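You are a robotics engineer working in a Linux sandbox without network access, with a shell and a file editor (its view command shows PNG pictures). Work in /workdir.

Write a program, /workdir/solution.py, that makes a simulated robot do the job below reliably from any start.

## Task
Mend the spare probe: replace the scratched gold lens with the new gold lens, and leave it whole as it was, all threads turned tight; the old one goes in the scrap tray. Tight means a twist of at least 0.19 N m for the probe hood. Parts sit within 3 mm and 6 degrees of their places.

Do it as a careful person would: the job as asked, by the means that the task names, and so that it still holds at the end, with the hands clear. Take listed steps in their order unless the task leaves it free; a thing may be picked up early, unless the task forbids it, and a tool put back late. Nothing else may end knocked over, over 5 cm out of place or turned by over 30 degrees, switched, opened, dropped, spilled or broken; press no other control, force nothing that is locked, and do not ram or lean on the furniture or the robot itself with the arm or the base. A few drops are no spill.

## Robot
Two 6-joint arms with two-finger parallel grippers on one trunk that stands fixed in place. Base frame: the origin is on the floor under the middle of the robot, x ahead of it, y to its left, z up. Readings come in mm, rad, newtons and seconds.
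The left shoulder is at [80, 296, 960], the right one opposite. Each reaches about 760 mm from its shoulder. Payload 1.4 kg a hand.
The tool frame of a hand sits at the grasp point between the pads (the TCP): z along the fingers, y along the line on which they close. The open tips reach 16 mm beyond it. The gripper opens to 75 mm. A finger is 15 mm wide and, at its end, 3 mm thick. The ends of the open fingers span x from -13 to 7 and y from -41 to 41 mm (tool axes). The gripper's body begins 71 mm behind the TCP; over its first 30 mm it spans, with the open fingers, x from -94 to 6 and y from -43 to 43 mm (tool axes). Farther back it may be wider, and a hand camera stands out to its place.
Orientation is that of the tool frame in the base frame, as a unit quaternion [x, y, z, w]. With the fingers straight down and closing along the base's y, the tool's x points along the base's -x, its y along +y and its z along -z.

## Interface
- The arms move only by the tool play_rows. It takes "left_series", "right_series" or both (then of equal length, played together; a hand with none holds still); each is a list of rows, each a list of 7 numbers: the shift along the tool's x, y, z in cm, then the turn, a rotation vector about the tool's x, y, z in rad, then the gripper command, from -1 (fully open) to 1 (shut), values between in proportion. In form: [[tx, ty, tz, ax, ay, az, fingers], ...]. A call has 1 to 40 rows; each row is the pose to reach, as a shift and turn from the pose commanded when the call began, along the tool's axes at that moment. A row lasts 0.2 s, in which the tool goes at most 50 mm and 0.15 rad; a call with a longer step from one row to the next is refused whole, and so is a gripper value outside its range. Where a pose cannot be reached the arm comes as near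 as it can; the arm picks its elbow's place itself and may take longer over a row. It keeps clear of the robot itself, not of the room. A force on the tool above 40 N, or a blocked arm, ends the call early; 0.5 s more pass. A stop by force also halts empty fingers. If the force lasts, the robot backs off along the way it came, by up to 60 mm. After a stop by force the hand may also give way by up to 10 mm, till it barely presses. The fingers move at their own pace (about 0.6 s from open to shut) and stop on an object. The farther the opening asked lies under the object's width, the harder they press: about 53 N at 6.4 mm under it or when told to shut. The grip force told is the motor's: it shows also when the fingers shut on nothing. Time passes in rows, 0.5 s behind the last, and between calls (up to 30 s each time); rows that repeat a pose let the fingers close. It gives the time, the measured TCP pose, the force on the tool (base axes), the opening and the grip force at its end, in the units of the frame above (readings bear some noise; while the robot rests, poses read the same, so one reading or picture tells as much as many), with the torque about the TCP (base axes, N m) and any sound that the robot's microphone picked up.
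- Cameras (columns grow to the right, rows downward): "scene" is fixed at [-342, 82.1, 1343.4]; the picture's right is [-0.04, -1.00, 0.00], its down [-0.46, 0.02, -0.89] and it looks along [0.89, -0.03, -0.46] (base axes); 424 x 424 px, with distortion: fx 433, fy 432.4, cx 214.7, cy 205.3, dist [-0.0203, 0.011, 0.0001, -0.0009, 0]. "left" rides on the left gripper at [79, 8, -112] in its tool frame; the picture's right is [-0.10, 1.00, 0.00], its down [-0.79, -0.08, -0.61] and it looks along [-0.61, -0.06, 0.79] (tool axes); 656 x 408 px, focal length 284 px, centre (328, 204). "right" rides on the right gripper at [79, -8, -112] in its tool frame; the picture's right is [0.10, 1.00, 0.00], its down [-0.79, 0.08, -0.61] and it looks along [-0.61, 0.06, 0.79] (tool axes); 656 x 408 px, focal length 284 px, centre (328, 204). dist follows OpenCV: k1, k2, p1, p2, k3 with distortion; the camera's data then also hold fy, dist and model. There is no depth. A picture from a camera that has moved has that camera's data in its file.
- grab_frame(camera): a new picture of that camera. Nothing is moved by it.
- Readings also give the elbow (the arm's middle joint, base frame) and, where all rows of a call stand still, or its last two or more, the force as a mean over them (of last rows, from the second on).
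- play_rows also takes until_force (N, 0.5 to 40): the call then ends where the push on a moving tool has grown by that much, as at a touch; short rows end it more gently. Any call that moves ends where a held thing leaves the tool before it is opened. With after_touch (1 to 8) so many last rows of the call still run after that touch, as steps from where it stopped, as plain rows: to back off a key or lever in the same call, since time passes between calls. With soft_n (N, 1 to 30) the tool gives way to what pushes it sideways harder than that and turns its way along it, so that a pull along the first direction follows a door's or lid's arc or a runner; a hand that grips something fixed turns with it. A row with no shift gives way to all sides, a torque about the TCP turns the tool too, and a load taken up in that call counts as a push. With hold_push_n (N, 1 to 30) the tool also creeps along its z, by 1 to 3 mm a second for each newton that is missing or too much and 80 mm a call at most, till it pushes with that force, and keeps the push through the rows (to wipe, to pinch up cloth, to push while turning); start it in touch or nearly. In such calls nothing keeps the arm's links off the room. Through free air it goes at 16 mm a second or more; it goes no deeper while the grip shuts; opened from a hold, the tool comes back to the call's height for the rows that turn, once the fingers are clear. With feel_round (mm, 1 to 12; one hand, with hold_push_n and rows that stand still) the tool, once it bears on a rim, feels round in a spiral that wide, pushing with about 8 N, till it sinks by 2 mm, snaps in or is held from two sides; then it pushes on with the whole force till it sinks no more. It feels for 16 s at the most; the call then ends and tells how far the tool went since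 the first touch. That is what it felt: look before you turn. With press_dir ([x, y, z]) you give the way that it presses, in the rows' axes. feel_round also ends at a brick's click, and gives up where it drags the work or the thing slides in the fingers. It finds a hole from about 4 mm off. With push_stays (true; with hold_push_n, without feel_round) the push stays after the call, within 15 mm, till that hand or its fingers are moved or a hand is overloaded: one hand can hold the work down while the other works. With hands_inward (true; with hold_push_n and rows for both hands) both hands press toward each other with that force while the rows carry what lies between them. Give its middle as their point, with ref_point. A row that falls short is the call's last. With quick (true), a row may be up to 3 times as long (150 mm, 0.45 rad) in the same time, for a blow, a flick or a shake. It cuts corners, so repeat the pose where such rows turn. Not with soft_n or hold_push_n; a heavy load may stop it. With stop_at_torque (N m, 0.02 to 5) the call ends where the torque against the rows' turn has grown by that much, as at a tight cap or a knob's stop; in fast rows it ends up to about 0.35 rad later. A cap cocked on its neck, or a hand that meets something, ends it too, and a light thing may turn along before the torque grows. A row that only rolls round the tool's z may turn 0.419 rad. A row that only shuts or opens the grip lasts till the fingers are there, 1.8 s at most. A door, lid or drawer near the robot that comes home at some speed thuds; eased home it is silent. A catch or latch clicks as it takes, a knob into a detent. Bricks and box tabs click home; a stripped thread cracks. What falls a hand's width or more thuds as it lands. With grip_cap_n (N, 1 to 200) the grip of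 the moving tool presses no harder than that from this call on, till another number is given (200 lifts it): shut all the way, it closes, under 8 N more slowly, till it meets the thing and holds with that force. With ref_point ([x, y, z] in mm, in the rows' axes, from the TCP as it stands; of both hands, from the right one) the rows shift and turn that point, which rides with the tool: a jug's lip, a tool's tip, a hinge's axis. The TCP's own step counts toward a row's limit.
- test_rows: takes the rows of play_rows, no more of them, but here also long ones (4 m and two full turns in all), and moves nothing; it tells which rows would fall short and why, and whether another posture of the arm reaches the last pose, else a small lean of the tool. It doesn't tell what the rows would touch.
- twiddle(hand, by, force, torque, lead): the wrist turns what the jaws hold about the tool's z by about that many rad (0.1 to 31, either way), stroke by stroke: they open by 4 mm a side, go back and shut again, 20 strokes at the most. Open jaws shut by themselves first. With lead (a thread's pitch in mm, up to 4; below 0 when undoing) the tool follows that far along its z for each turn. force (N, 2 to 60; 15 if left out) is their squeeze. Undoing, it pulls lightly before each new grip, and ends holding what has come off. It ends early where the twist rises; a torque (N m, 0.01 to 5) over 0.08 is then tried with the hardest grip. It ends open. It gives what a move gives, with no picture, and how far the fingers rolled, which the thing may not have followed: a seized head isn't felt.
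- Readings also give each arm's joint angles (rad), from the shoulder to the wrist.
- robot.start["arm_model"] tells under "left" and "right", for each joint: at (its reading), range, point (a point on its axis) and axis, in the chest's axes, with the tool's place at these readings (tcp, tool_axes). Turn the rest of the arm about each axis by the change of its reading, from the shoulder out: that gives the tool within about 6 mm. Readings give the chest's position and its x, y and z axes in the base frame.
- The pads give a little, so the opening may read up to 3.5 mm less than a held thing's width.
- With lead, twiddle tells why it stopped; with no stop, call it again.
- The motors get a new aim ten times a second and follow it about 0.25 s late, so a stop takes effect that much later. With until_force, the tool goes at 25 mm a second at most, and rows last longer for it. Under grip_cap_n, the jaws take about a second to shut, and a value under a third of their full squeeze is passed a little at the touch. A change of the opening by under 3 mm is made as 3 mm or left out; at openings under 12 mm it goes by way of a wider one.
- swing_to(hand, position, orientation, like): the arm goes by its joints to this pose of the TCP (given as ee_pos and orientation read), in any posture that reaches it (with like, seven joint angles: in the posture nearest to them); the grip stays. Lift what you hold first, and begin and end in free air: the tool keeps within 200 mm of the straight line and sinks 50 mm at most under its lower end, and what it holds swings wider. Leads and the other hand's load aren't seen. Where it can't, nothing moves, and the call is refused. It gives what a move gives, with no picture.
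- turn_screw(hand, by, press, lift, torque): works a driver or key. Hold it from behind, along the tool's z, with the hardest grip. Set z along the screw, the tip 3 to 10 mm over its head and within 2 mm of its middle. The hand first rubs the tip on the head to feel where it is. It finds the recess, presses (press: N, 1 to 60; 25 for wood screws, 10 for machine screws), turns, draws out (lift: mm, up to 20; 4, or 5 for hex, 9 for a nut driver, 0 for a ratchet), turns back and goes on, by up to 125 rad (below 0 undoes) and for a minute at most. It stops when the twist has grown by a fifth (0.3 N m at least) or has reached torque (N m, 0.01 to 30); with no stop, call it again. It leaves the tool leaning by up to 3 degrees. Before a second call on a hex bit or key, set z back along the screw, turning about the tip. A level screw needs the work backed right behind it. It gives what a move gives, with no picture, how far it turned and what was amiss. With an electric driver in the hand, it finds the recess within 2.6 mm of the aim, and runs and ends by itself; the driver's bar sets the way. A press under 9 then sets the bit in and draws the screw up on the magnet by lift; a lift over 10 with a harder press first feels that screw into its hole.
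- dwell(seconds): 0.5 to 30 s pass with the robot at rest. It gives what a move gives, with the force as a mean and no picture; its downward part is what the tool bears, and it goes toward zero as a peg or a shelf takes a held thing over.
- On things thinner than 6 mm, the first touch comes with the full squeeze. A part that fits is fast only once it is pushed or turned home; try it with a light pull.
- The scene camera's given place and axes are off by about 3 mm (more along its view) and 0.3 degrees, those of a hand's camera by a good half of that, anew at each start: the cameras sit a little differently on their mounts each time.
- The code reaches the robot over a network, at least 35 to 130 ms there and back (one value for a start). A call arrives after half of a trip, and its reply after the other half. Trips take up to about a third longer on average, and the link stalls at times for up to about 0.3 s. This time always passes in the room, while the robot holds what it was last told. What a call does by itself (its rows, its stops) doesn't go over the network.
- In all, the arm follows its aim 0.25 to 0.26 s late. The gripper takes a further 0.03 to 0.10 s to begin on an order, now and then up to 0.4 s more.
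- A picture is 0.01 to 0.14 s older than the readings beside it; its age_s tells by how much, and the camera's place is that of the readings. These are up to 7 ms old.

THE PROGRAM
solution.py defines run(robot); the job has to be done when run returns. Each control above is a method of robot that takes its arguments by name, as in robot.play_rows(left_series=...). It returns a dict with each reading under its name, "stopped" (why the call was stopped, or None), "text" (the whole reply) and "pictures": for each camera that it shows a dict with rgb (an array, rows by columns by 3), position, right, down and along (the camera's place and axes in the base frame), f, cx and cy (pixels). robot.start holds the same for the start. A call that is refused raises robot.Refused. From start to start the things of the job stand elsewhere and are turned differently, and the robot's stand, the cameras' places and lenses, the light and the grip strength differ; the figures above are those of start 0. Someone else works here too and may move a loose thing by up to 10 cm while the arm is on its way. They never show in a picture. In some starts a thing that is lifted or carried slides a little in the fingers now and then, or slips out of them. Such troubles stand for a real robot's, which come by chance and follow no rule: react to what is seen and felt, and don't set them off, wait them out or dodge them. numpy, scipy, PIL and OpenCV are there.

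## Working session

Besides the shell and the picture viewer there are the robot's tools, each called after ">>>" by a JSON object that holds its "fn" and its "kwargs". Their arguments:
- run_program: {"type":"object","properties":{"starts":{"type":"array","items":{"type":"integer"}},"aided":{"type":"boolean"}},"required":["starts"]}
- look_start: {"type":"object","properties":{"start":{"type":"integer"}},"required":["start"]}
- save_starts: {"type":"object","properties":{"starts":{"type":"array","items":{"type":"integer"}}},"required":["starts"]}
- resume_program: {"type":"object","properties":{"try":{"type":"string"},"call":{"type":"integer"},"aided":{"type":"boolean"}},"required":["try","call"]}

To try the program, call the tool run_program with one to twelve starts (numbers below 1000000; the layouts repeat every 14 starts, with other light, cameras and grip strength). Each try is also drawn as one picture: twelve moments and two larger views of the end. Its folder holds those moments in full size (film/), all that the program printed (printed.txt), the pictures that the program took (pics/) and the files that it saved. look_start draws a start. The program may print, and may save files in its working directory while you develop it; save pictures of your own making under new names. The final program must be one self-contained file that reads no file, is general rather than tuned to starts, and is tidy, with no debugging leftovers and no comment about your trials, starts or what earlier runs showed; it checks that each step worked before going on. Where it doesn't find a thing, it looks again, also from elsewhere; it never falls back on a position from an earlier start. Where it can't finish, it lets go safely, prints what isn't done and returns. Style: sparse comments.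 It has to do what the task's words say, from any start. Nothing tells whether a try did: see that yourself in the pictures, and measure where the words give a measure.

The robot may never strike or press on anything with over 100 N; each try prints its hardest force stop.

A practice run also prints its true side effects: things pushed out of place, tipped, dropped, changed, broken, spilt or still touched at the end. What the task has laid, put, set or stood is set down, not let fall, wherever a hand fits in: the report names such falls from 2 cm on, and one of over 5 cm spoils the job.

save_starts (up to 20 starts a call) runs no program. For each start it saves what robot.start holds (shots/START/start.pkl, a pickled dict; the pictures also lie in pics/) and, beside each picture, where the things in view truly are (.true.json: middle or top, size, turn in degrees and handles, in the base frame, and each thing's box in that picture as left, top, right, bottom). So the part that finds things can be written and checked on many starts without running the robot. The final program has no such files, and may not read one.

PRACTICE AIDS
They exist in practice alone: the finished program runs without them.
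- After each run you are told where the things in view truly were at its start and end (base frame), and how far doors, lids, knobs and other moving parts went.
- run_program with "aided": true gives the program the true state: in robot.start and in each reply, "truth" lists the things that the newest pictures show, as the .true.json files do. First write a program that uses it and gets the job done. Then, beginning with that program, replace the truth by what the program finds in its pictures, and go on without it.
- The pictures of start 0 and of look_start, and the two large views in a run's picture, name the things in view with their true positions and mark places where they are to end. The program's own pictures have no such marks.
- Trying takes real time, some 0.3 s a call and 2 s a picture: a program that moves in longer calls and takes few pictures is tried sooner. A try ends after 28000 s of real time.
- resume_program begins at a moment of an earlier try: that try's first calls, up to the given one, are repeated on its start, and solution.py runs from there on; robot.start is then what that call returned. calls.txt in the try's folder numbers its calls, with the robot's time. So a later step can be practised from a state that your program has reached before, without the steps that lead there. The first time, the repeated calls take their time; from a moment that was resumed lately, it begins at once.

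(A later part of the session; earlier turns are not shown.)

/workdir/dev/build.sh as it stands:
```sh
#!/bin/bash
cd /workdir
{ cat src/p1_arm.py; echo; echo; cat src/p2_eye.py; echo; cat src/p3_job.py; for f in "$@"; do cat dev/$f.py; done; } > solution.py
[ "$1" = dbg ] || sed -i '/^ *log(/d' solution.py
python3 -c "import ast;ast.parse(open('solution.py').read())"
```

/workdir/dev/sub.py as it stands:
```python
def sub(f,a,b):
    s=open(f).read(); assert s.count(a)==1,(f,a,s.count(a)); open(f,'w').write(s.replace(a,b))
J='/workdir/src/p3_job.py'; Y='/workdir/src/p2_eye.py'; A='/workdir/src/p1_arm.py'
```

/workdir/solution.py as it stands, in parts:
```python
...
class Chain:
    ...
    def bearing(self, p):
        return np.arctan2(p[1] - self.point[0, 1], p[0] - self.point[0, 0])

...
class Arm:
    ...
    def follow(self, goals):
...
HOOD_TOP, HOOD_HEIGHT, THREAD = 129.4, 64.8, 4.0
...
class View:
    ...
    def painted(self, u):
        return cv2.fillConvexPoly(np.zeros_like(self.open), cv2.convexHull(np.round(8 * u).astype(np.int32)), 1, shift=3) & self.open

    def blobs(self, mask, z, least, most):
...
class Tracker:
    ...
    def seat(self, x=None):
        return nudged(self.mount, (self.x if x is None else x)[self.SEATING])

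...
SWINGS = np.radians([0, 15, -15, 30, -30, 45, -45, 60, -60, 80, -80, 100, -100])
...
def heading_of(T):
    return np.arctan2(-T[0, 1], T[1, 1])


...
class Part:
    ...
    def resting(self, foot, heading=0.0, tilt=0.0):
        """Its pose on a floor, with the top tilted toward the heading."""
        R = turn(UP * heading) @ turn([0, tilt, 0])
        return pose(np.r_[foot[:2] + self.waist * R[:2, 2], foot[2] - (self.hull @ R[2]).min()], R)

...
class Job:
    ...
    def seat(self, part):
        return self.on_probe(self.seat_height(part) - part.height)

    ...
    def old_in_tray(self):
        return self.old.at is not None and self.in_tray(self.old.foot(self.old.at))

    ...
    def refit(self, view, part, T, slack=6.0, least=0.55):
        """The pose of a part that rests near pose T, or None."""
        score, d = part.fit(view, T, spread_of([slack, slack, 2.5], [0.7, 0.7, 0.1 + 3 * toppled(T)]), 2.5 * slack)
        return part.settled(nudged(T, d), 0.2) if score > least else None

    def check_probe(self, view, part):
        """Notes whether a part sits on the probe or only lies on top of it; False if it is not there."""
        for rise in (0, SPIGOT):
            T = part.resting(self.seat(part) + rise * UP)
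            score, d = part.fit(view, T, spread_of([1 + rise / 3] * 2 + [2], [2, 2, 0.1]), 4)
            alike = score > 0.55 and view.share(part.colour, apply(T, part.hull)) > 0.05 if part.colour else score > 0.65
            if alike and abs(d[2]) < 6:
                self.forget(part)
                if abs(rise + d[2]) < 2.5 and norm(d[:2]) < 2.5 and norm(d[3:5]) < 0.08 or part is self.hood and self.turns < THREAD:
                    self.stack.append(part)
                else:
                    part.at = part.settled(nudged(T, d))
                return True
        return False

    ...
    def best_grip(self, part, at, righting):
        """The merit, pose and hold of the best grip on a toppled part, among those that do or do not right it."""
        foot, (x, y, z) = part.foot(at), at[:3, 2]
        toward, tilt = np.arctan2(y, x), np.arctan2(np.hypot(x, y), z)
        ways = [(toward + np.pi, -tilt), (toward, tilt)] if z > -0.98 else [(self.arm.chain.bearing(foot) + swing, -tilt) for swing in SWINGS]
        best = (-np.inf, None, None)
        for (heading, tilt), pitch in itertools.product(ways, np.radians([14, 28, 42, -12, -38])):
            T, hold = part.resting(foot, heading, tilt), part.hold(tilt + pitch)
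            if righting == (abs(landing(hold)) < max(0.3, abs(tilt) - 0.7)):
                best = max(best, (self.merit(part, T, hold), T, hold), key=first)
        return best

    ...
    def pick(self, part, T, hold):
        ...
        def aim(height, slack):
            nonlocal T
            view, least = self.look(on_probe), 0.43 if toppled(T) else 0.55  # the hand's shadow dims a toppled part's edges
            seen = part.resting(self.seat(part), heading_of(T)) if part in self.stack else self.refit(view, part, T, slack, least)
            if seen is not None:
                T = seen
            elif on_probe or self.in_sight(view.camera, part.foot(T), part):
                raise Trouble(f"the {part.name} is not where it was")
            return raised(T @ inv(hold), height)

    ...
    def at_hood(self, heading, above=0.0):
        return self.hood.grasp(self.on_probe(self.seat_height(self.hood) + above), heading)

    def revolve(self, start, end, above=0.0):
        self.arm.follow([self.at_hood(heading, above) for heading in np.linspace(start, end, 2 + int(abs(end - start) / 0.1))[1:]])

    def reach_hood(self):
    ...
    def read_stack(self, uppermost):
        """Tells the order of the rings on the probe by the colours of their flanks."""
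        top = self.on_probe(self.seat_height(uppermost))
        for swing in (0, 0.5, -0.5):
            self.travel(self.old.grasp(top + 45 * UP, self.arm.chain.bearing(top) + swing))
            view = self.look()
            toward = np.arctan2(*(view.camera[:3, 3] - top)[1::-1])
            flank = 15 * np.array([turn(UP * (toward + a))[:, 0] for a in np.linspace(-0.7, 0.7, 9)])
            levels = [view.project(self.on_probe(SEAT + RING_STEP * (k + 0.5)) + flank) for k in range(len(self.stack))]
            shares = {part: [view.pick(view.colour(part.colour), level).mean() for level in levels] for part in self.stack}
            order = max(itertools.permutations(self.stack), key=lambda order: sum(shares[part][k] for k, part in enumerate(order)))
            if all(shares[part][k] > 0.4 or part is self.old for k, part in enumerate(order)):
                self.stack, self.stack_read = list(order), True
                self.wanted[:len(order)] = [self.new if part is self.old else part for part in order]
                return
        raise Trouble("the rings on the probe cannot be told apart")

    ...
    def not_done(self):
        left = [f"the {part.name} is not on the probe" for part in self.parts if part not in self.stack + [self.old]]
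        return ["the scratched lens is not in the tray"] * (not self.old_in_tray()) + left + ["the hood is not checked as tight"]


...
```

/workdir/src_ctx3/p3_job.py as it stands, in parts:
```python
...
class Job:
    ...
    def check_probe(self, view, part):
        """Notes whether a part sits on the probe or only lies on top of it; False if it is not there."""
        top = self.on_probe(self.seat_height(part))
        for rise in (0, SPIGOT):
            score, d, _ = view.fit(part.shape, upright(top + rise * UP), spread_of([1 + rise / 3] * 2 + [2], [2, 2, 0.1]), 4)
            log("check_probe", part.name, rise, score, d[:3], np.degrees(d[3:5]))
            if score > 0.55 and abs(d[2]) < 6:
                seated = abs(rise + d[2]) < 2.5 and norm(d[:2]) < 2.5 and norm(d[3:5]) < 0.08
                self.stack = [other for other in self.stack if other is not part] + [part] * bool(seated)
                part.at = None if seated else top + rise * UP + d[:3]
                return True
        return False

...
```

```bash
cd /workdir; python3 - <<'E'
exec(open('dev/sub.py').read())
sub(Y,'''        return cv2.fillConvexPoly(np.zeros_like(self.open), cv2.convexHull(np.round(8 * u).astype(np.int32)), 1, shift=3) & self.open
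''','''        hull = cv2.convexHull(np.round(8 * u).astype(np.int32))
        return cv2.fillConvexPoly(np.zeros_like(self.open), hull, 1, shift=3) & self.open
''')
sub(J,'''                if abs(rise + d[2]) < 2.5 and norm(d[:2]) < 2.5 and norm(d[3:5]) < 0.08 or part is self.hood and self.turns < THREAD:
''','''                seated = abs(rise + d[2]) < 2.5 and norm(d[:2]) < 2.5 and norm(d[3:5]) < 0.08
                if seated or part is self.hood and self.turns < THREAD:
''')
sub(J,'''        ways = [(toward + np.pi, -tilt), (toward, tilt)] if z > -0.98 else [(self.arm.chain.bearing(foot) + swing, -tilt) for swing in SWINGS]
''','''        ways = [(toward + np.pi, -tilt), (toward, tilt)]
        if z <= -0.98:
            ways = [(self.arm.chain.bearing(foot) + swing, -tilt) for swing in SWINGS]
''')
sub(J,'''            seen = part.resting(self.seat(part), heading_of(T)) if part in self.stack else self.refit(view, part, T, slack, least)
            if seen is not None:
                T = seen
''','''            if part in self.stack:
                T = part.resting(self.seat(part), heading_of(T))
            elif (seen := self.refit(view, part, T, slack, least)) is not None:
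                T = seen
''')
sub(J,'''        self.arm.follow([self.at_hood(heading, above) for heading in np.linspace(start, end, 2 + int(abs(end - start) / 0.1))[1:]])
''','''        headings = np.linspace(start, end, 2 + int(abs(end - start) / 0.1))[1:]
        self.arm.follow([self.at_hood(heading, above) for heading in headings])
''')
sub(J,'''            order = max(itertools.permutations(self.stack), key=lambda order: sum(shares[part][k] for k, part in enumerate(order)))
''','''            orders = itertools.permutations(self.stack)
            order = max(orders, key=lambda order: sum(shares[part][k] for k, part in enumerate(order)))
''')
sub(J,'''        return ["the scratched lens is not in the tray"] * (not self.old_in_tray()) + left + ["the hood is not checked as tight"]
''','''        if not self.old_in_tray():
            left.append("the scratched lens is not in the tray")
        return left + ["the hood is not checked as tight"]
''')
E
dev/build.sh; grep -c "log(" solution.py; grep -n "log(" solution.py; cp solution.py dev/final_v2.py; cp -r src src_ctx7b
```

```text
1
478:        light = np.log(cv2.GaussianBlur(self.rgb, (0, 0), 1.5) + 4)
```

>>> {"fn": "run_program", "kwargs": {"starts": [300,301,302,303,304,305,306,307,308,309,310,311], "aided": false}}

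```text
start 300: the program ran to its end; ended at 622 s after 333 calls; force stops 0; side effects: pr worn was dropped, not set down; picture: runs/043_start300/film.png
truly, at the start (base frame, mm): gold lens middle [563.0, 77.0, 750.0], turned -58.0 degrees; red stop ring middle [513.0, 159.0, 849.0], turned -45.0 degrees; probe hood middle [513.0, 159.0, 837.0], turned -45.0 degrees; scrap tray top [514.0, -56.0, 743.0], turned -112.0 degrees; scrap tray middle [514.0, -56.0, 752.0], turned -112.0 degrees; sphere case middle [202.0, 315.0, 752.0], turned -47.0 degrees; optical flat case middle [272.0, 385.0, 749.0], turned -47.0 degrees; brown mailer right inner wall middle [164.0, 416.0, 741.0], turned to 0.0 degrees (shut 90.0, open 0.0); leaflet middle [620.0, 306.0, 873.0], turned -47.0 degrees
truly, at the end (base frame, mm): gold lens middle [566.0, 74.0, 750.0], turned -59.0 degrees; blue lens middle [361.0, 158.0, 750.0], turned -53.0 degrees; red stop ring middle [435.0, 253.0, 750.0], turned -20.0 degrees; probe hood middle [431.0, 86.0, 772.0], turned 113.0 degrees; scratched gold lens middle [539.0, 86.0, 754.0], turned -26.0 degrees; scrap tray top [514.0, -56.0, 743.0], turned -112.0 degrees; scrap tray middle [514.0, -56.0, 752.0], turned -112.0 degrees; optical flat case middle [272.0, 385.0, 749.0], turned -47.0 degrees; sphere case middle [202.0, 315.0, 752.0], turned -47.0 degrees; leaflet middle [620.0, 306.0, 873.0], turned -47.0 degrees; brown mailer right inner wall middle [164.0, 416.0, 741.0], turned to 0.0 degrees (shut 90.0, open 0.0); brown mailer right lid wing middle [221.0, 592.0, 741.0], turned to 0.0 degrees (shut 90.0, open 0.0)
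truly, parts that move: brown mailer right inner wall turns from 90 (shut) to 0 (open) degrees: 0 at the start, 0 to 0 on the way, 0 at the end; brown mailer right lid wing turns from 90 (shut) to 0 (open) degrees: 0 at the start, 0 to 0 on the way, 0 at the end; brown mailer right wall top turns from 90 (shut) to 0 (open) degrees: 0 at the start, 0 to 0 on the way, 0 at the end; brown mailer right outer wall turns from 90 (shut) to 0 (open) degrees: -0 at the start, -0 to -0 on the way, -0 at the end; brown mailer right back ear turns from 90 (shut) to 0 (open) degrees: 0 at the start, 0 to 0 on the way, 0 at the end
Mishap: it slipped out of the fingers.
Mishap: the scratched lens was not found.
Mishap: the scratched lens was not found.
Mishap: the scratched lens was not found.
Stopped: the same step keeps failing. Not done: the blue ring is not on the probe; the red ring is not on the probe; the hood is not on the probe; the new lens is not on the probe; the scratched lens is not in the tray; the hood is not checked as tight.

start 301: the program ran to its end; ended at 1081 s after 625 calls; force stops 0; side effects: none; picture: runs/043_start301/film.png
truly, at the start (base frame, mm): gold lens middle [576.0, 11.0, 750.0], turned -172.0 degrees; red stop ring middle [442.0, 159.0, 849.0], turned -45.0 degrees; probe hood middle [442.0, 159.0, 837.0], turned -45.0 degrees; scrap tray top [509.0, 81.0, 743.0], turned 147.0 degrees; scrap tray middle [509.0, 81.0, 752.0], turned 147.0 degrees; leaflet middle [601.0, 392.0, 873.0], turned -46.0 degrees
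truly, at the end (base frame, mm): red stop ring middle [442.0, 159.0, 849.0], turned -46.0 degrees; probe hood middle [442.0, 159.0, 837.0], turned 138.0 degrees; scratched gold lens middle [514.0, 80.0, 754.0], turned -49.0 degrees; scrap tray top [509.0, 81.0, 743.0], turned 147.0 degrees; leaflet middle [601.0, 392.0, 873.0], turned -46.0 degrees; scrap tray middle [509.0, 81.0, 752.0], turned 147.0 degrees

start 302: the program ran to its end; ended at 1106 s after 633 calls; force stops 0; side effects: none; picture: runs/043_start302/film.png
truly, at the start (base frame, mm): gold lens middle [498.0, 64.0, 750.0], turned -98.0 degrees; red stop ring middle [407.0, 124.0, 849.0], turned -45.0 degrees; probe hood middle [407.0, 124.0, 837.0], turned -45.0 degrees; scrap tray top [384.0, -74.0, 743.0], turned -79.0 degrees; scrap tray middle [384.0, -74.0, 752.0], turned -79.0 degrees; optical flat case middle [166.0, 350.0, 749.0], turned -47.0 degrees; leaflet middle [571.0, 369.0, 873.0], turned -47.0 degrees
truly, at the end (base frame, mm): red stop ring middle [406.0, 124.0, 849.0], turned -30.0 degrees; probe hood middle [407.0, 124.0, 837.0], turned 138.0 degrees; scratched gold lens middle [388.0, -73.0, 754.0], turned -6.0 degrees; scrap tray top [384.0, -74.0, 743.0], turned -79.0 degrees; scrap tray middle [384.0, -74.0, 752.0], turned -79.0 degrees; leaflet middle [571.0, 369.0, 873.0], turned -47.0 degrees; optical flat case middle [166.0, 350.0, 749.0], turned -47.0 degrees

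start 303: the program ran to its end; ended at 1097 s after 636 calls; force stops 0; side effects: none; picture: runs/043_start303/film.png
truly, at the start (base frame, mm): gold lens middle [434.0, 3.0, 750.0], turned -13.0 degrees; red stop ring middle [442.0, 159.0, 849.0], turned -45.0 degrees; probe hood middle [442.0, 159.0, 837.0], turned -45.0 degrees; scrap tray top [547.0, 127.0, 743.0], turned 57.0 degrees; scrap tray middle [547.0, 127.0, 752.0], turned 57.0 degrees; leaflet middle [605.0, 387.0, 873.0], turned -50.0 degrees
truly, at the end (base frame, mm): red stop ring middle [443.0, 159.0, 849.0], turned -45.0 degrees; probe hood middle [442.0, 159.0, 837.0], turned 140.0 degrees; scratched gold lens middle [551.0, 126.0, 754.0], turned -60.0 degrees; scrap tray top [547.0, 127.0, 743.0], turned 57.0 degrees; leaflet middle [605.0, 387.0, 873.0], turned -50.0 degrees; scrap tray middle [547.0, 127.0, 752.0], turned 57.0 degrees

start 304: the program ran to its end; ended at 1198 s after 690 calls; force stops 0; side effects: none; picture: runs/043_start304/film.png
truly, at the start (base frame, mm): gold lens middle [383.0, 70.0, 750.0], turned -92.0 degrees; probe hood middle [477.0, 124.0, 837.0], turned -45.0 degrees; scrap tray top [569.0, 61.0, 743.0], turned -113.0 degrees; optical flat case middle [237.0, 350.0, 749.0], turned -47.0 degrees; sphere case middle [166.0, 279.0, 752.0], turned -47.0 degrees; leaflet middle [632.0, 331.0, 873.0], turned -56.0 degrees; brown mailer right back ear middle [135.0, 490.0, 741.0], turned to 0.0 degrees (shut 90.0, open 0.0); scrap tray middle [569.0, 61.0, 752.0], turned -113.0 degrees
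truly, at the end (base frame, mm): red stop ring middle [477.0, 123.0, 849.0], turned -45.0 degrees; probe hood middle [477.0, 124.0, 837.0], turned 141.0 degrees; scratched gold lens middle [570.0, 59.0, 754.0], turned -47.0 degrees; scrap tray top [569.0, 61.0, 743.0], turned -113.0 degrees; leaflet middle [632.0, 331.0, 873.0], turned -56.0 degrees; scrap tray middle [569.0, 61.0, 752.0], turned -113.0 degrees; brown mailer right back ear middle [135.0, 490.0, 741.0], turned to 0.0 degrees (shut 90.0, open 0.0)
truly, parts that move: brown mailer right back ear turns from 90 (shut) to 0 (open) degrees: 0 at the start, 0 to 0 on the way, 0 at the end; brown mailer back wall turns from 90 (shut) to 0 (open) degrees: -0 at the start, -0 to -0 on the way, -0 at the end; brown mailer right inner wall turns from 90 (shut) to 0 (open) degrees: 0 at the start, 0 to 0 on the way, 0 at the end; brown mailer right lid wing turns from 90 (shut) to 0 (open) degrees: 0 at the start, 0 to 0 on the way, 0 at the end; brown mailer right wall top turns from 90 (shut) to 0 (open) degrees: 0 at the start, 0 to 0 on the way, 0 at the end; brown mailer right outer wall turns from 90 (shut) to 0 (open) degrees: -0 at the start, -0 to -0 on the way, -0 at the end; brown mailer lid turns from 90 (shut) to 0 (open) degrees: -0 at the start, -0 to -0 on the way, -0 at the end; brown mailer tuck flap turns from 90 (shut) to 0 (open) degrees: -0 at the start, -0 to -0 on the way, -0 at the end
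Mishap: the blue ring is not where it was.

start 305: the program ran to its end; ended at 1119 s after 654 calls; force stops 0; side effects: none; picture: runs/043_start305/film.png
truly, at the start (base frame, mm): gold lens middle [497.0, 185.0, 750.0], turned -5.0 degrees; red stop ring middle [407.0, 124.0, 849.0], turned -45.0 degrees; probe hood middle [407.0, 124.0, 837.0], turned -45.0 degrees; scrap tray top [513.0, 72.0, 743.0], turned 128.0 degrees; leaflet middle [548.0, 364.0, 873.0], turned -37.0 degrees; scrap tray middle [513.0, 72.0, 752.0], turned 128.0 degrees
truly, at the end (base frame, mm): red stop ring middle [406.0, 124.0, 849.0], turned -42.0 degrees; probe hood middle [407.0, 124.0, 837.0], turned 137.0 degrees; scratched gold lens middle [515.0, 73.0, 754.0], turned 15.0 degrees; scrap tray top [513.0, 72.0, 743.0], turned 128.0 degrees; leaflet middle [548.0, 364.0, 873.0], turned -37.0 degrees; scrap tray middle [513.0, 72.0, 752.0], turned 128.0 degrees
truly, parts that move: brown mailer right back ear turns from 90 (shut) to 0 (open) degrees: 0 at the start, 0 to 0 on the way, 0 at the end; brown mailer right lid wing turns from 90 (shut) to 0 (open) degrees: 0 at the start, 0 to 0 on the way, 0 at the end

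start 306: the program ran to its end; ended at 1136 s after 641 calls; force stops 0; side effects: none; picture: runs/043_start306/film.png
truly, at the start (base frame, mm): gold lens middle [471.0, 49.0, 750.0], turned -157.0 degrees; red stop ring middle [407.0, 124.0, 849.0], turned -45.0 degrees; probe hood middle [407.0, 124.0, 837.0], turned -45.0 degrees; scrap tray top [316.0, 54.0, 743.0], turned 8.0 degrees; scrap tray middle [316.0, 54.0, 752.0], turned 8.0 degrees; optical flat case middle [166.0, 350.0, 749.0], turned -47.0 degrees; leaflet middle [620.0, 294.0, 873.0], turned -52.0 degrees
truly, at the end (base frame, mm): red stop ring middle [406.0, 124.0, 849.0], turned -45.0 degrees; probe hood middle [407.0, 124.0, 837.0], turned 138.0 degrees; scratched gold lens middle [318.0, 51.0, 754.0], turned -107.0 degrees; scrap tray top [316.0, 54.0, 743.0], turned 8.0 degrees; leaflet middle [620.0, 294.0, 873.0], turned -52.0 degrees; optical flat case middle [166.0, 350.0, 749.0], turned -47.0 degrees; scrap tray middle [316.0, 54.0, 752.0], turned 8.0 degrees; brown mailer right lid wing middle [115.0, 556.0, 741.0], turned to 0.0 degrees (shut 90.0, open 0.0)
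truly, parts that move: brown mailer right lid wing turns from 90 (shut) to 0 (open) degrees: 0 at the start, 0 to 0 on the way, 0 at the end

start 307: the program ran to its end; ended at 1160 s after 660 calls; force stops 0; side effects: none; picture: runs/043_start307/film.png
truly, at the start (base frame, mm): gold lens middle [468.0, 166.0, 750.0], turned -168.0 degrees; probe hood middle [513.0, 88.0, 837.0], turned -45.0 degrees; scrap tray top [634.0, -21.0, 743.0], turned -91.0 degrees; sphere case middle [202.0, 244.0, 752.0], turned -47.0 degrees; optical flat case middle [272.0, 315.0, 749.0], turned -47.0 degrees; brown mailer right inner wall middle [164.0, 345.0, 741.0], turned to 0.0 degrees (shut 90.0, open 0.0); leaflet middle [612.0, 332.0, 873.0], turned -57.0 degrees; brown mailer right lid wing middle [221.0, 521.0, 741.0], turned to 0.0 degrees (shut 90.0, open 0.0)
truly, at the end (base frame, mm): red stop ring middle [512.0, 89.0, 849.0], turned -45.0 degrees; probe hood middle [513.0, 88.0, 837.0], turned 138.0 degrees; scratched gold lens middle [637.0, -14.0, 754.0], turned -31.0 degrees; scrap tray top [634.0, -21.0, 743.0], turned -91.0 degrees; optical flat case middle [272.0, 315.0, 749.0], turned -47.0 degrees; sphere case middle [202.0, 244.0, 752.0], turned -47.0 degrees; leaflet middle [612.0, 332.0, 873.0], turned -57.0 degrees; brown mailer right inner wall middle [164.0, 345.0, 741.0], turned to 0.0 degrees (shut 90.0, open 0.0); brown mailer right lid wing middle [221.0, 521.0, 741.0], turned to 0.0 degrees (shut 90.0, open 0.0); brown mailer back wall middle [94.0, 533.0, 741.0], turned to -0.0 degrees (shut 90.0, open 0.0)
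truly, parts that move: brown mailer right inner wall turns from 90 (shut) to 0 (open) degrees: 0 at the start, 0 to 0 on the way, 0 at the end; brown mailer right lid wing turns from 90 (shut) to 0 (open) degrees: 0 at the start, 0 to 0 on the way, 0 at the end; brown mailer back wall turns from 90 (shut) to 0 (open) degrees: -0 at the start, -0 to -0 on the way, -0 at the end; brown mailer lid turns from 90 (shut) to 0 (open) degrees: -0 at the start, -0 to -0 on the way, -0 at the end

start 308: the program ran to its end; ended at 1138 s after 658 calls; force stops 0; side effects: none; picture: runs/043_start308/film.png
truly, at the start (base frame, mm): gold lens middle [500.0, -53.0, 750.0], turned 78.0 degrees; red stop ring middle [442.0, 159.0, 849.0], turned -45.0 degrees; probe hood middle [442.0, 159.0, 837.0], turned -45.0 degrees; scrap tray top [450.0, 34.0, 743.0], turned -38.0 degrees; leaflet middle [553.0, 325.0, 873.0], turned -47.0 degrees; optical flat case middle [202.0, 385.0, 749.0], turned -47.0 degrees; scrap tray middle [450.0, 34.0, 752.0], turned -38.0 degrees
truly, at the end (base frame, mm): red stop ring middle [441.0, 159.0, 849.0], turned -45.0 degrees; probe hood middle [442.0, 159.0, 837.0], turned 139.0 degrees; scratched gold lens middle [452.0, 36.0, 754.0], turned 20.0 degrees; scrap tray top [450.0, 34.0, 743.0], turned -38.0 degrees; leaflet middle [553.0, 325.0, 873.0], turned -47.0 degrees; optical flat case middle [202.0, 385.0, 749.0], turned -47.0 degrees; scrap tray middle [450.0, 34.0, 752.0], turned -38.0 degrees
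Mishap: it slipped out of the fingers.

start 309: the program ran to its end; ended at 1264 s after 704 calls; force stops 0; side effects: none; picture: runs/043_start309/film.png
truly, at the start (base frame, mm): gold lens middle [518.0, -39.0, 750.0], turned 105.0 degrees; probe hood middle [513.0, 159.0, 837.0], turned -45.0 degrees; scrap tray top [654.0, 88.0, 743.0], turned -45.0 degrees; brown mailer right back ear middle [170.0, 525.0, 741.0], turned to 0.0 degrees (shut 90.0, open 0.0); brown mailer right lid wing middle [221.0, 592.0, 741.0], turned to 0.0 degrees (shut 90.0, open 0.0); brown mailer right wall top middle [141.0, 439.0, 741.0], turned to 0.0 degrees (shut 90.0, open 0.0); brown mailer right inner wall middle [164.0, 416.0, 741.0], turned to 0.0 degrees (shut 90.0, open 0.0); brown mailer right outer wall middle [118.0, 461.0, 741.0], turned to -0.0 degrees (shut 90.0, open 0.0); optical flat case middle [272.0, 385.0, 749.0], turned -47.0 degrees; brown mailer back wall middle [94.0, 603.0, 741.0], turned to -0.0 degrees (shut 90.0, open 0.0); brown mailer lid middle [152.0, 661.0, 741.0], turned to -0.0 degrees (shut 90.0, open 0.0); sphere case middle [202.0, 315.0, 752.0], turned -47.0 degrees; brown mailer middle [35.0, 544.0, 741.0], turned -45.0 degrees; brown mailer tuck flap middle [207.0, 716.0, 741.0], turned to -0.0 degrees (shut 90.0, open 0.0); leaflet middle [308.0, 817.0, 873.0], turned -45.0 degrees; brown mailer front wall middle [-23.0, 486.0, 741.0], turned to 0.0 degrees (shut 90.0, open 0.0)
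truly, at the end (base frame, mm): red stop ring middle [513.0, 158.0, 849.0], turned -30.0 degrees; probe hood middle [513.0, 159.0, 837.0], turned 107.0 degrees; scratched gold lens middle [648.0, 89.0, 754.0], turned -78.0 degrees; scrap tray top [654.0, 88.0, 743.0], turned -45.0 degrees; leaflet middle [710.0, 318.0, 873.0], turned -35.0 degrees; brown mailer right back ear middle [170.0, 525.0, 741.0], turned to 0.0 degrees (shut 90.0, open 0.0); brown mailer right lid wing middle [221.0, 592.0, 741.0], turned to 0.0 degrees (shut 90.0, open 0.0); scrap tray middle [654.0, 88.0, 752.0], turned -45.0 degrees
truly, parts that move: brown mailer right back ear turns from 90 (shut) to 0 (open) degrees: 0 at the start, 0 to 0 on the way, 0 at the end; brown mailer right lid wing turns from 90 (shut) to 0 (open) degrees: 0 at the start, 0 to 0 on the way, 0 at the end; brown mailer right wall top turns from 90 (shut) to 0 (open) degrees: 0 at the start, 0 to 0 on the way, 0 at the end; brown mailer right inner wall turns from 90 (shut) to 0 (open) degrees: 0 at the start, 0 to 0 on the way, 0 at the end; brown mailer right outer wall turns from 90 (shut) to 0 (open) degrees: -0 at the start, -0 to -0 on the way, -0 at the end; brown mailer back wall turns from 90 (shut) to 0 (open) degrees: -0 at the start, -0 to -0 on the way, -0 at the end; brown mailer lid turns from 90 (shut) to 0 (open) degrees: -0 at the start, -0 to -0 on the way, -0 at the end; brown mailer tuck flap turns from 90 (shut) to 0 (open) degrees: -0 at the start, -0 to -0 on the way, -0 at the end
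Mishap: the hood is not where it was.

start 310: the program ran to its end; ended at 949 s after 462 calls; force stops 2, the hardest at 40 N; side effects: none; picture: runs/043_start310/film.png
truly, at the start (base frame, mm): gold lens middle [598.0, 104.0, 750.0], turned -25.0 degrees; probe hood middle [513.0, 230.0, 837.0], turned -45.0 degrees; scrap tray top [458.0, 127.0, 743.0], turned 12.0 degrees; sphere case middle [202.0, 385.0, 752.0], turned -47.0 degrees; optical flat case middle [272.0, 456.0, 749.0], turned -47.0 degrees; brown mailer right inner wall middle [164.0, 487.0, 741.0], turned to 0.0 degrees (shut 90.0, open 0.0); scrap tray middle [458.0, 127.0, 752.0], turned 12.0 degrees; leaflet middle [629.0, 441.0, 873.0], turned -45.0 degrees
truly, at the end (base frame, mm): gold lens middle [598.0, 104.0, 750.0], turned -25.0 degrees; blue lens middle [512.0, 228.0, 839.0], turned -63.0 degrees; red stop ring middle [360.0, 245.0, 750.0], turned -50.0 degrees; probe hood middle [431.0, 316.0, 772.0], turned 153.0 degrees; scratched gold lens middle [513.0, 230.0, 819.0], turned -43.0 degrees; scrap tray top [458.0, 127.0, 743.0], turned 12.0 degrees; scrap tray middle [458.0, 127.0, 752.0], turned 12.0 degrees; optical flat case middle [272.0, 456.0, 749.0], turned -47.0 degrees; leaflet middle [629.0, 441.0, 873.0], turned -45.0 degrees; brown mailer right inner wall middle [164.0, 487.0, 741.0], turned to 0.0 degrees (shut 90.0, open 0.0)
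truly, parts that move: brown mailer right inner wall turns from 90 (shut) to 0 (open) degrees: 0 at the start, 0 to 0 on the way, 0 at the end; brown mailer right wall top turns from 90 (shut) to 0 (open) degrees: 0 at the start, 0 to 0 on the way, 0 at the end; brown mailer right outer wall turns from 90 (shut) to 0 (open) degrees: -0 at the start, -0 to -0 on the way, -0 at the end
Mishap: it slipped out of the fingers.
Mishap: stopped in row 5 (left hand): the arm was blocked; the commanded pose is now the measured one.
Mishap: stopped in row 5 (left hand): the force on the tool passed its limit at 40 N (the readings are from after the stop); the commanded pose is now the measured one.
Mishap: stopped in row 27 (left hand): the force on the tool passed its limit at 40 N (the readings are from after the stop); the commanded pose is now the measured one.
Stopped: the same step keeps failing. Not done: the blue ring is not on the probe; the red ring is not on the probe; the hood is not on the probe; the new lens is not on the probe; the scratched lens is not in the tray; the hood is not checked as tight.

start 311: the program ran to its end; ended at 1087 s after 629 calls; force stops 0; side effects: none; picture: runs/043_start311/film.png
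truly, at the start (base frame, mm): gold lens middle [543.0, -96.0, 750.0], turned 157.0 degrees; red stop ring middle [442.0, 159.0, 849.0], turned -45.0 degrees; probe hood middle [442.0, 159.0, 837.0], turned -45.0 degrees; scrap tray top [482.0, 16.0, 743.0], turned 92.0 degrees; leaflet middle [528.0, 306.0, 873.0], turned -47.0 degrees; scrap tray middle [482.0, 16.0, 752.0], turned 92.0 degrees
truly, at the end (base frame, mm): red stop ring middle [441.0, 159.0, 849.0], turned -76.0 degrees; probe hood middle [442.0, 159.0, 837.0], turned 131.0 degrees; scratched gold lens middle [487.0, 14.0, 754.0], turned -29.0 degrees; scrap tray top [482.0, 16.0, 743.0], turned 92.0 degrees; leaflet middle [528.0, 306.0, 873.0], turned -47.0 degrees; scrap tray middle [482.0, 16.0, 752.0], turned 92.0 degrees
Mishap: it slipped out of the fingers.
```

```bash
cd /workdir; ls; ls runs | tail -30; cat dev/build.sh; cat dev/final_views.py; wc -l src/*.py
```

```text
dev
mont.py
pics
runs
shots
solution.py
src
src_ctx2
src_ctx3
src_ctx4
src_ctx5
src_ctx6a
src_ctx6b
src_ctx7a
src_ctx7b
start0
view
041_start250
041_start251
041_start253
041_start254
041_start255
041_start256
042_start260
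042_start261
042_start262
042_start263
042_start264
042_start265
042_start266
042_start267
042_start268
042_start269
042_start270
042_start271
043_start300
043_start301
043_start302
043_start303
043_start304
043_start305
043_start306
043_start307
043_start308
043_start309
043_start310
043_start311
#!/bin/bash
cd /workdir
{ cat src/p1_arm.py; echo; echo; cat src/p2_eye.py; echo; cat src/p3_job.py; for f in "$@"; do cat dev/$f.py; done; } > solution.py
[ "$1" = dbg ] || sed -i '/^ *log(/d' solution.py
python3 -c "import ast;ast.parse(open('solution.py').read())"
"""final_views.py RUNPREFIX: the stack just before the hood goes back on, for each try (crop round the probe)."""
import sys,glob,json,cv2,numpy as np,re
tiles=[]
for d in sorted(glob.glob(f'/workdir/runs/{sys.argv[1]}_start*'),key=lambda s:int(s.split('start')[-1])):
    best=None
    fs=sorted(glob.glob(d+'/pics/*_left.png'))
    for f in fs[len(fs)*2//3:]:
        im=cv2.imread(f); h,s,v=cv2.split(cv2.cvtColor(cv2.GaussianBlur(im,(0,0),.8).astype(np.float32)/255,cv2.COLOR_BGR2HSV))
        red=(((h-315)%360<55)&(s>.3)&(v>.08)); blue=(h>208)&(h<240)&(s>.52)&(v>.08); gold=(h>33)&(h<80)&(s>.25)&(v>.08)
        k=np.ones((25,25),np.uint8); near=cv2.dilate(blue.astype(np.uint8),k)>0
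        sc=min((red&near).sum(),(gold&near).sum())
        if best is None or sc>=best[0]: 
            ys,xs=np.nonzero(red&near); best=(sc,f,im,(int(xs.mean()),int(ys.mean())) if len(xs) else (328,150))
    _,f,im,(x,y)=best
    im=cv2.copyMakeBorder(im,80,80,80,80,0); t=cv2.resize(np.clip(im[y:y+160,x:x+160]*1.6,0,255).astype(np.uint8),(300,300),interpolation=cv2.INTER_CUBIC)
    cv2.putText(t,d.split('start')[-1]+' '+f[-12:-9],(4,18),0,.6,(0,255,255),2); tiles.append(t)
while len(tiles)%4: tiles.append(tiles[0]*0)
cv2.imwrite('/workdir/view/m.png',np.vstack([np.hstack(tiles[i:i+4]) for i in range(0,len(tiles),4)]))
  258 src/p1_arm.py
  385 src/p2_eye.py
  883 src/p3_job.py
 1526 total
```

```bash
cd /workdir; cat src/p1_arm.py
```

```text
"""Replaces the scratched gold lens of the spare probe, with the left arm and its hand camera.

Lengths are in mm, poses are 4x4 matrices in the base frame. A part's own frame sits at the
middle of its top, with z along its axis.
"""
import collections
import itertools

import cv2
import numpy as np
from numpy.linalg import inv, norm
from scipy.spatial.transform import Rotation

TABLE = 740.0
UP = np.array([0.0, 0.0, 1.0])


class Trouble(Exception):
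    """A step did not work."""


def turn(w):
    return cv2.Rodrigues(np.asarray(w, float))[0]


def angle_of(R):
    return Rotation.from_matrix(R).as_rotvec()


def pose(p, R=np.eye(3)):
    T = np.eye(4)
    T[:3, :3], T[:3, 3] = R, p
    return T


def apply(T, X):
    return np.asarray(X, float) @ T[:3, :3].T + T[:3, 3]


def nudged(T, d):
    return pose(T[:3, 3] + d[:3], turn(d[3:]) @ T[:3, :3])


def raised(T, dz):
    return pose(T[:3, 3] + dz * UP, T[:3, :3])


def gap(A, B):
    """The shift and turn that take pose B to pose A."""
    return np.r_[A[:3, 3] - B[:3, 3], angle_of(A[:3, :3] @ B[:3, :3].T)]


def facing(heading, pitch):
    """The tool's axes for level jaws, with the fingers leaning from plumb toward the heading."""
    return turn(UP * heading) @ turn([0, -pitch, 0]) @ np.diag([-1.0, 1.0, -1.0])


def read_pose(reply, hand):
    return pose(reply[hand + "_ee_pos"], Rotation.from_quat(reply[hand + "_orientation"]).as_matrix())


def row(start, goal, grip):
    step = inv(start) @ goal
    return [float(v) for v in (*step[:3, 3] / 10, *angle_of(step[:3, :3]), grip)]


# ---------------------------------------------------------------- the arm

JOINTS = [0, 1, 3, 4, 5, 6]
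FRICTION = np.array([8, 30, 18, 21, 19, 15]) / 1000  # how far a joint's aim leads it, rad
LEVER = np.array([480, 450, 400, 240, 170, 40.0])
EFFORT = np.array([110, 70, 110, 25, 25, 5.0])
CARE = np.array([1, 1, 0.5, 45, 45, 25])


class Chain:
    def __init__(self, start):
        model, chest = start["arm_model"]["left"], np.array(start["chest position"])
        self.at = np.array(model["at"])[JOINTS]
        self.low, self.high = np.array(model["range"])[JOINTS].T
        self.point = np.array(model["point"])[JOINTS] + chest
        self.axis = np.array(model["axis"])[JOINTS]
        self.axis /= norm(self.axis, axis=1)[:, None]
        self.tool = pose(model["tcp"] + chest, Rotation.from_matrix(np.transpose(model["tool_axes"])).as_matrix())

    def forward(self, q):
        """The tool's pose and its Jacobian."""
        T, axes, points = np.eye(4), [], []
        for axis, point, angle in zip(self.axis, self.point, q - self.at):
            axes.append(T[:3, :3] @ axis)
            points.append(apply(T, point))
            R = turn(axis * angle)
            T = T @ pose(point - R @ point, R)
        T = T @ self.tool
        return T, np.vstack([np.cross(axes, T[:3, 3] - points).T, np.transpose(axes)])

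    def pose(self, q):
        return self.forward(q)[0]

    def solve(self, goal, q):
        """The joint angles for a pose, near q, or None."""
        for _ in range(40):
            T, J = self.forward(q)
            step = np.linalg.lstsq(J, gap(goal, T), rcond=None)[0]
            if np.abs(step).max() < 1e-5:
                return q
            q = q + step * min(1, 0.3 / np.abs(step).max())
            q[2] = max(q[2], 0.3)
        return None

    def bearing(self, p):
        return np.arctan2(p[1] - self.point[0, 1], p[0] - self.point[0, 0])

    def distance(self, p):
        return norm(p[:2] - self.point[0, :2])

    def room(self, q):
        """How far a posture is from the joints' ends and from a straight or folded elbow, rad."""
        return -1.0 if q is None else min((q - self.low).min(), (self.high - q).min(), (q[2] - 0.5) / 2, 2.62 - q[2])


class Arm:
    """Moves the left arm joint by joint, leading each joint by what its friction takes."""

    def __init__(self, robot):
        self.robot = robot
        self.chain = Chain(robot.start)
        self.error = np.zeros(6)
        self.lead = np.array([-FRICTION, FRICTION])
        self.grip, self.load = -1.0, 0
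        self.take(robot.start)
        self.aim = self.q.copy()

    def take(self, reply):
        self.reading = read_pose(reply, "left")
        self.width = reply["left_gripper_width"]
        self.twist = -np.dot(reply["left_ft_torque"], self.reading[:3, 2])
        q = np.array(reply["left_joint angles"])[JOINTS]
        T, J = self.chain.forward(q)
        self.q = q + J[:3].T @ np.linalg.solve(J[:3] @ J[:3].T + 3e4 * np.eye(3), gap(self.reading, T)[:3])

    @property
    def tool(self):
        return self.chain.pose(self.q + self.error)

    def solve(self, goal, near=None):
        if near is None:
            bearing = self.chain.bearing(goal[:3, 3])
            roll = np.arctan2(goal[1, 1], goal[0, 1]) - np.pi / 2 - bearing
            near = np.array([-bearing, 0.7, 1.3, 0.9, 1.57, (roll + np.pi) % (2 * np.pi) - np.pi])
        q = self.chain.solve(goal, near + self.error)
        return None if q is None else q - self.error

    def room(self, goal):
        return self.chain.room(self.solve(goal))

    def play(self, aims, **options):
        """Plays joint aims as rows."""
        path = [self.aim]
        for aim in aims:
            aim = np.clip(aim, self.chain.low + 0.01, self.chain.high - 0.01)
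            step = gap(self.chain.pose(aim), self.chain.pose(path[-1]))
            n = 1 + int(max(norm(step[:3]) / 42, norm(step[3:]) / 0.135))
            path += list(np.linspace(path[-1], aim, n + 1)[1:])
        for i in range(1, len(path), 40):
            start, part = self.chain.pose(self.aim), path[i:i + 40]
            try:
                reply = self.robot.play_rows(left_series=[row(start, self.chain.pose(q), self.grip) for q in part], **options)
            except self.robot.Refused as refusal:
                raise Trouble(f"a move was refused: {refusal}") from None
            self.take(reply)
            self.aim = self.q if reply["stopped"] or "out of reach" in reply["text"] else part[-1]
            if reply["stopped"] or self.width < self.load - 4:
                self.take(self.robot.dwell(seconds=1.5))
                if self.width < self.load - 4:
                    self.load = 0
                    raise Trouble("it slipped out of the fingers")
                raise Trouble(reply["stopped"])

    def leads(self, way):
        return self.lead.mean(0) + way * (self.lead[1] - self.lead[0]) / 2

    def follow(self, goals):
        qs = [self.q]
        for goal in goals:
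            qs.append(self.solve(goal, qs[-1]))
            if qs[-1] is None:
                raise Trouble("a place is out of the arm's reach")
        ways = np.clip(np.diff(qs, axis=0) * LEVER * len(goals) / 1.5, -1, 1)
        aims = [self.q + 0.7 * self.leads(ways[0])] + [q + self.leads(way) for q, way in zip(qs[1:], ways)]
        self.play(aims + aims[-1:])

    def move(self, goal, step=20.0):
        start = self.tool
        d = gap(goal, start)
        n = 2 + int(max(norm(d[:3]) / step, norm(d[3:]) / 0.1))
        self.follow([nudged(start, d * k / n) for k in range(1, n + 1)])

    def creep(self, goal):
        """Takes one small step toward a pose with as few joints as will do, and learns their friction."""
        T, J = self.chain.forward(self.q + self.error)
        miss, J = gap(goal, T) * CARE, J * CARE[:, None]
        best = None
        for moving in itertools.product((0, 1), repeat=6):
            A = J * moving
            d = np.linalg.solve(A.T @ A + np.diag(EFFORT * 0.05) ** 2, A.T @ miss)
            cost = norm(miss - A @ d) ** 2 + np.dot(moving, (EFFORT * 0.005) ** 2)
            if best is None or cost < best[0]:
                best = cost, d
        d, start, before = best[1], self.aim, self.q
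        way = np.sign(d)
        aim = self.q + self.leads(way) + 0.8 * d
        self.play([start + (aim - start) * k for k in (0.5, 0.8, 1, 1, 1)])
        for j in np.flatnonzero(way):
            seen = way[j] * (self.aim - self.q)[j] + 0.001 * (way[j] * (self.q - before)[j] < 0.001)
            self.lead[int(way[j] > 0), j] = way[j] * np.clip(seen, 0.3 * FRICTION[j] - 0.004, 1.5 * FRICTION[j] + 0.02)

    def settle(self, goal, within=0.7, tries=8):
        for _ in range(tries):
            miss = gap(goal, self.tool) * CARE
            if norm(miss[:3]) < within and norm(miss[3:]) < 0.6 + within / 3:
                return
            self.creep(goal)

    def glide(self, goal, step, push=4.5):
        """Creeps straight up or down to a pose; False where something holds the tool back."""
        way, short, lead = np.sign(goal[2, 3] - self.tool[2, 3]), 0.0, self.lead.copy()
        while (left := way * (goal[2, 3] - self.tool[2, 3])) > 0.7:
            ask, z = min(step, max(left, 1.2)), self.tool[2, 3]
            self.creep(raised(goal, way * (ask - left)))
            short = max(0.0, short + 0.65 * ask - way * (self.tool[2, 3] - z))
            if short == 0:
                lead = self.lead.copy()
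            if short > push:
                self.lead = lead
                return False
        return True

    def back_off(self, distance):
        """Lifts the hand; at the end of the arm's reach it draws back along the fingers, or swings up from the shoulder."""
        swung = self.chain.pose(self.q + self.error - np.eye(6)[1] * distance / LEVER[1])
        goal = max(raised(self.tool, distance), self.tool @ pose(-distance * UP), key=lambda T: min(0, self.room(T)))
        self.move(swung if self.solve(goal, self.q) is None else goal, 8)

    def relax(self):
        self.play([self.q + self.leads(0)] * 2)

    def jaws(self, width, force=200):
        self.grip, self.load = 1 - width / 37.5, 0
        self.play([self.aim], grip_cap_n=force)

    def clamp(self, width, force):
        """Shuts the jaws; tells whether they hold a thing of about that width."""
        self.relax()
        self.jaws(0, force)
        self.load = self.width if abs(self.width + 1.2 - width) < 3.5 else 0
        return self.load > 0
```

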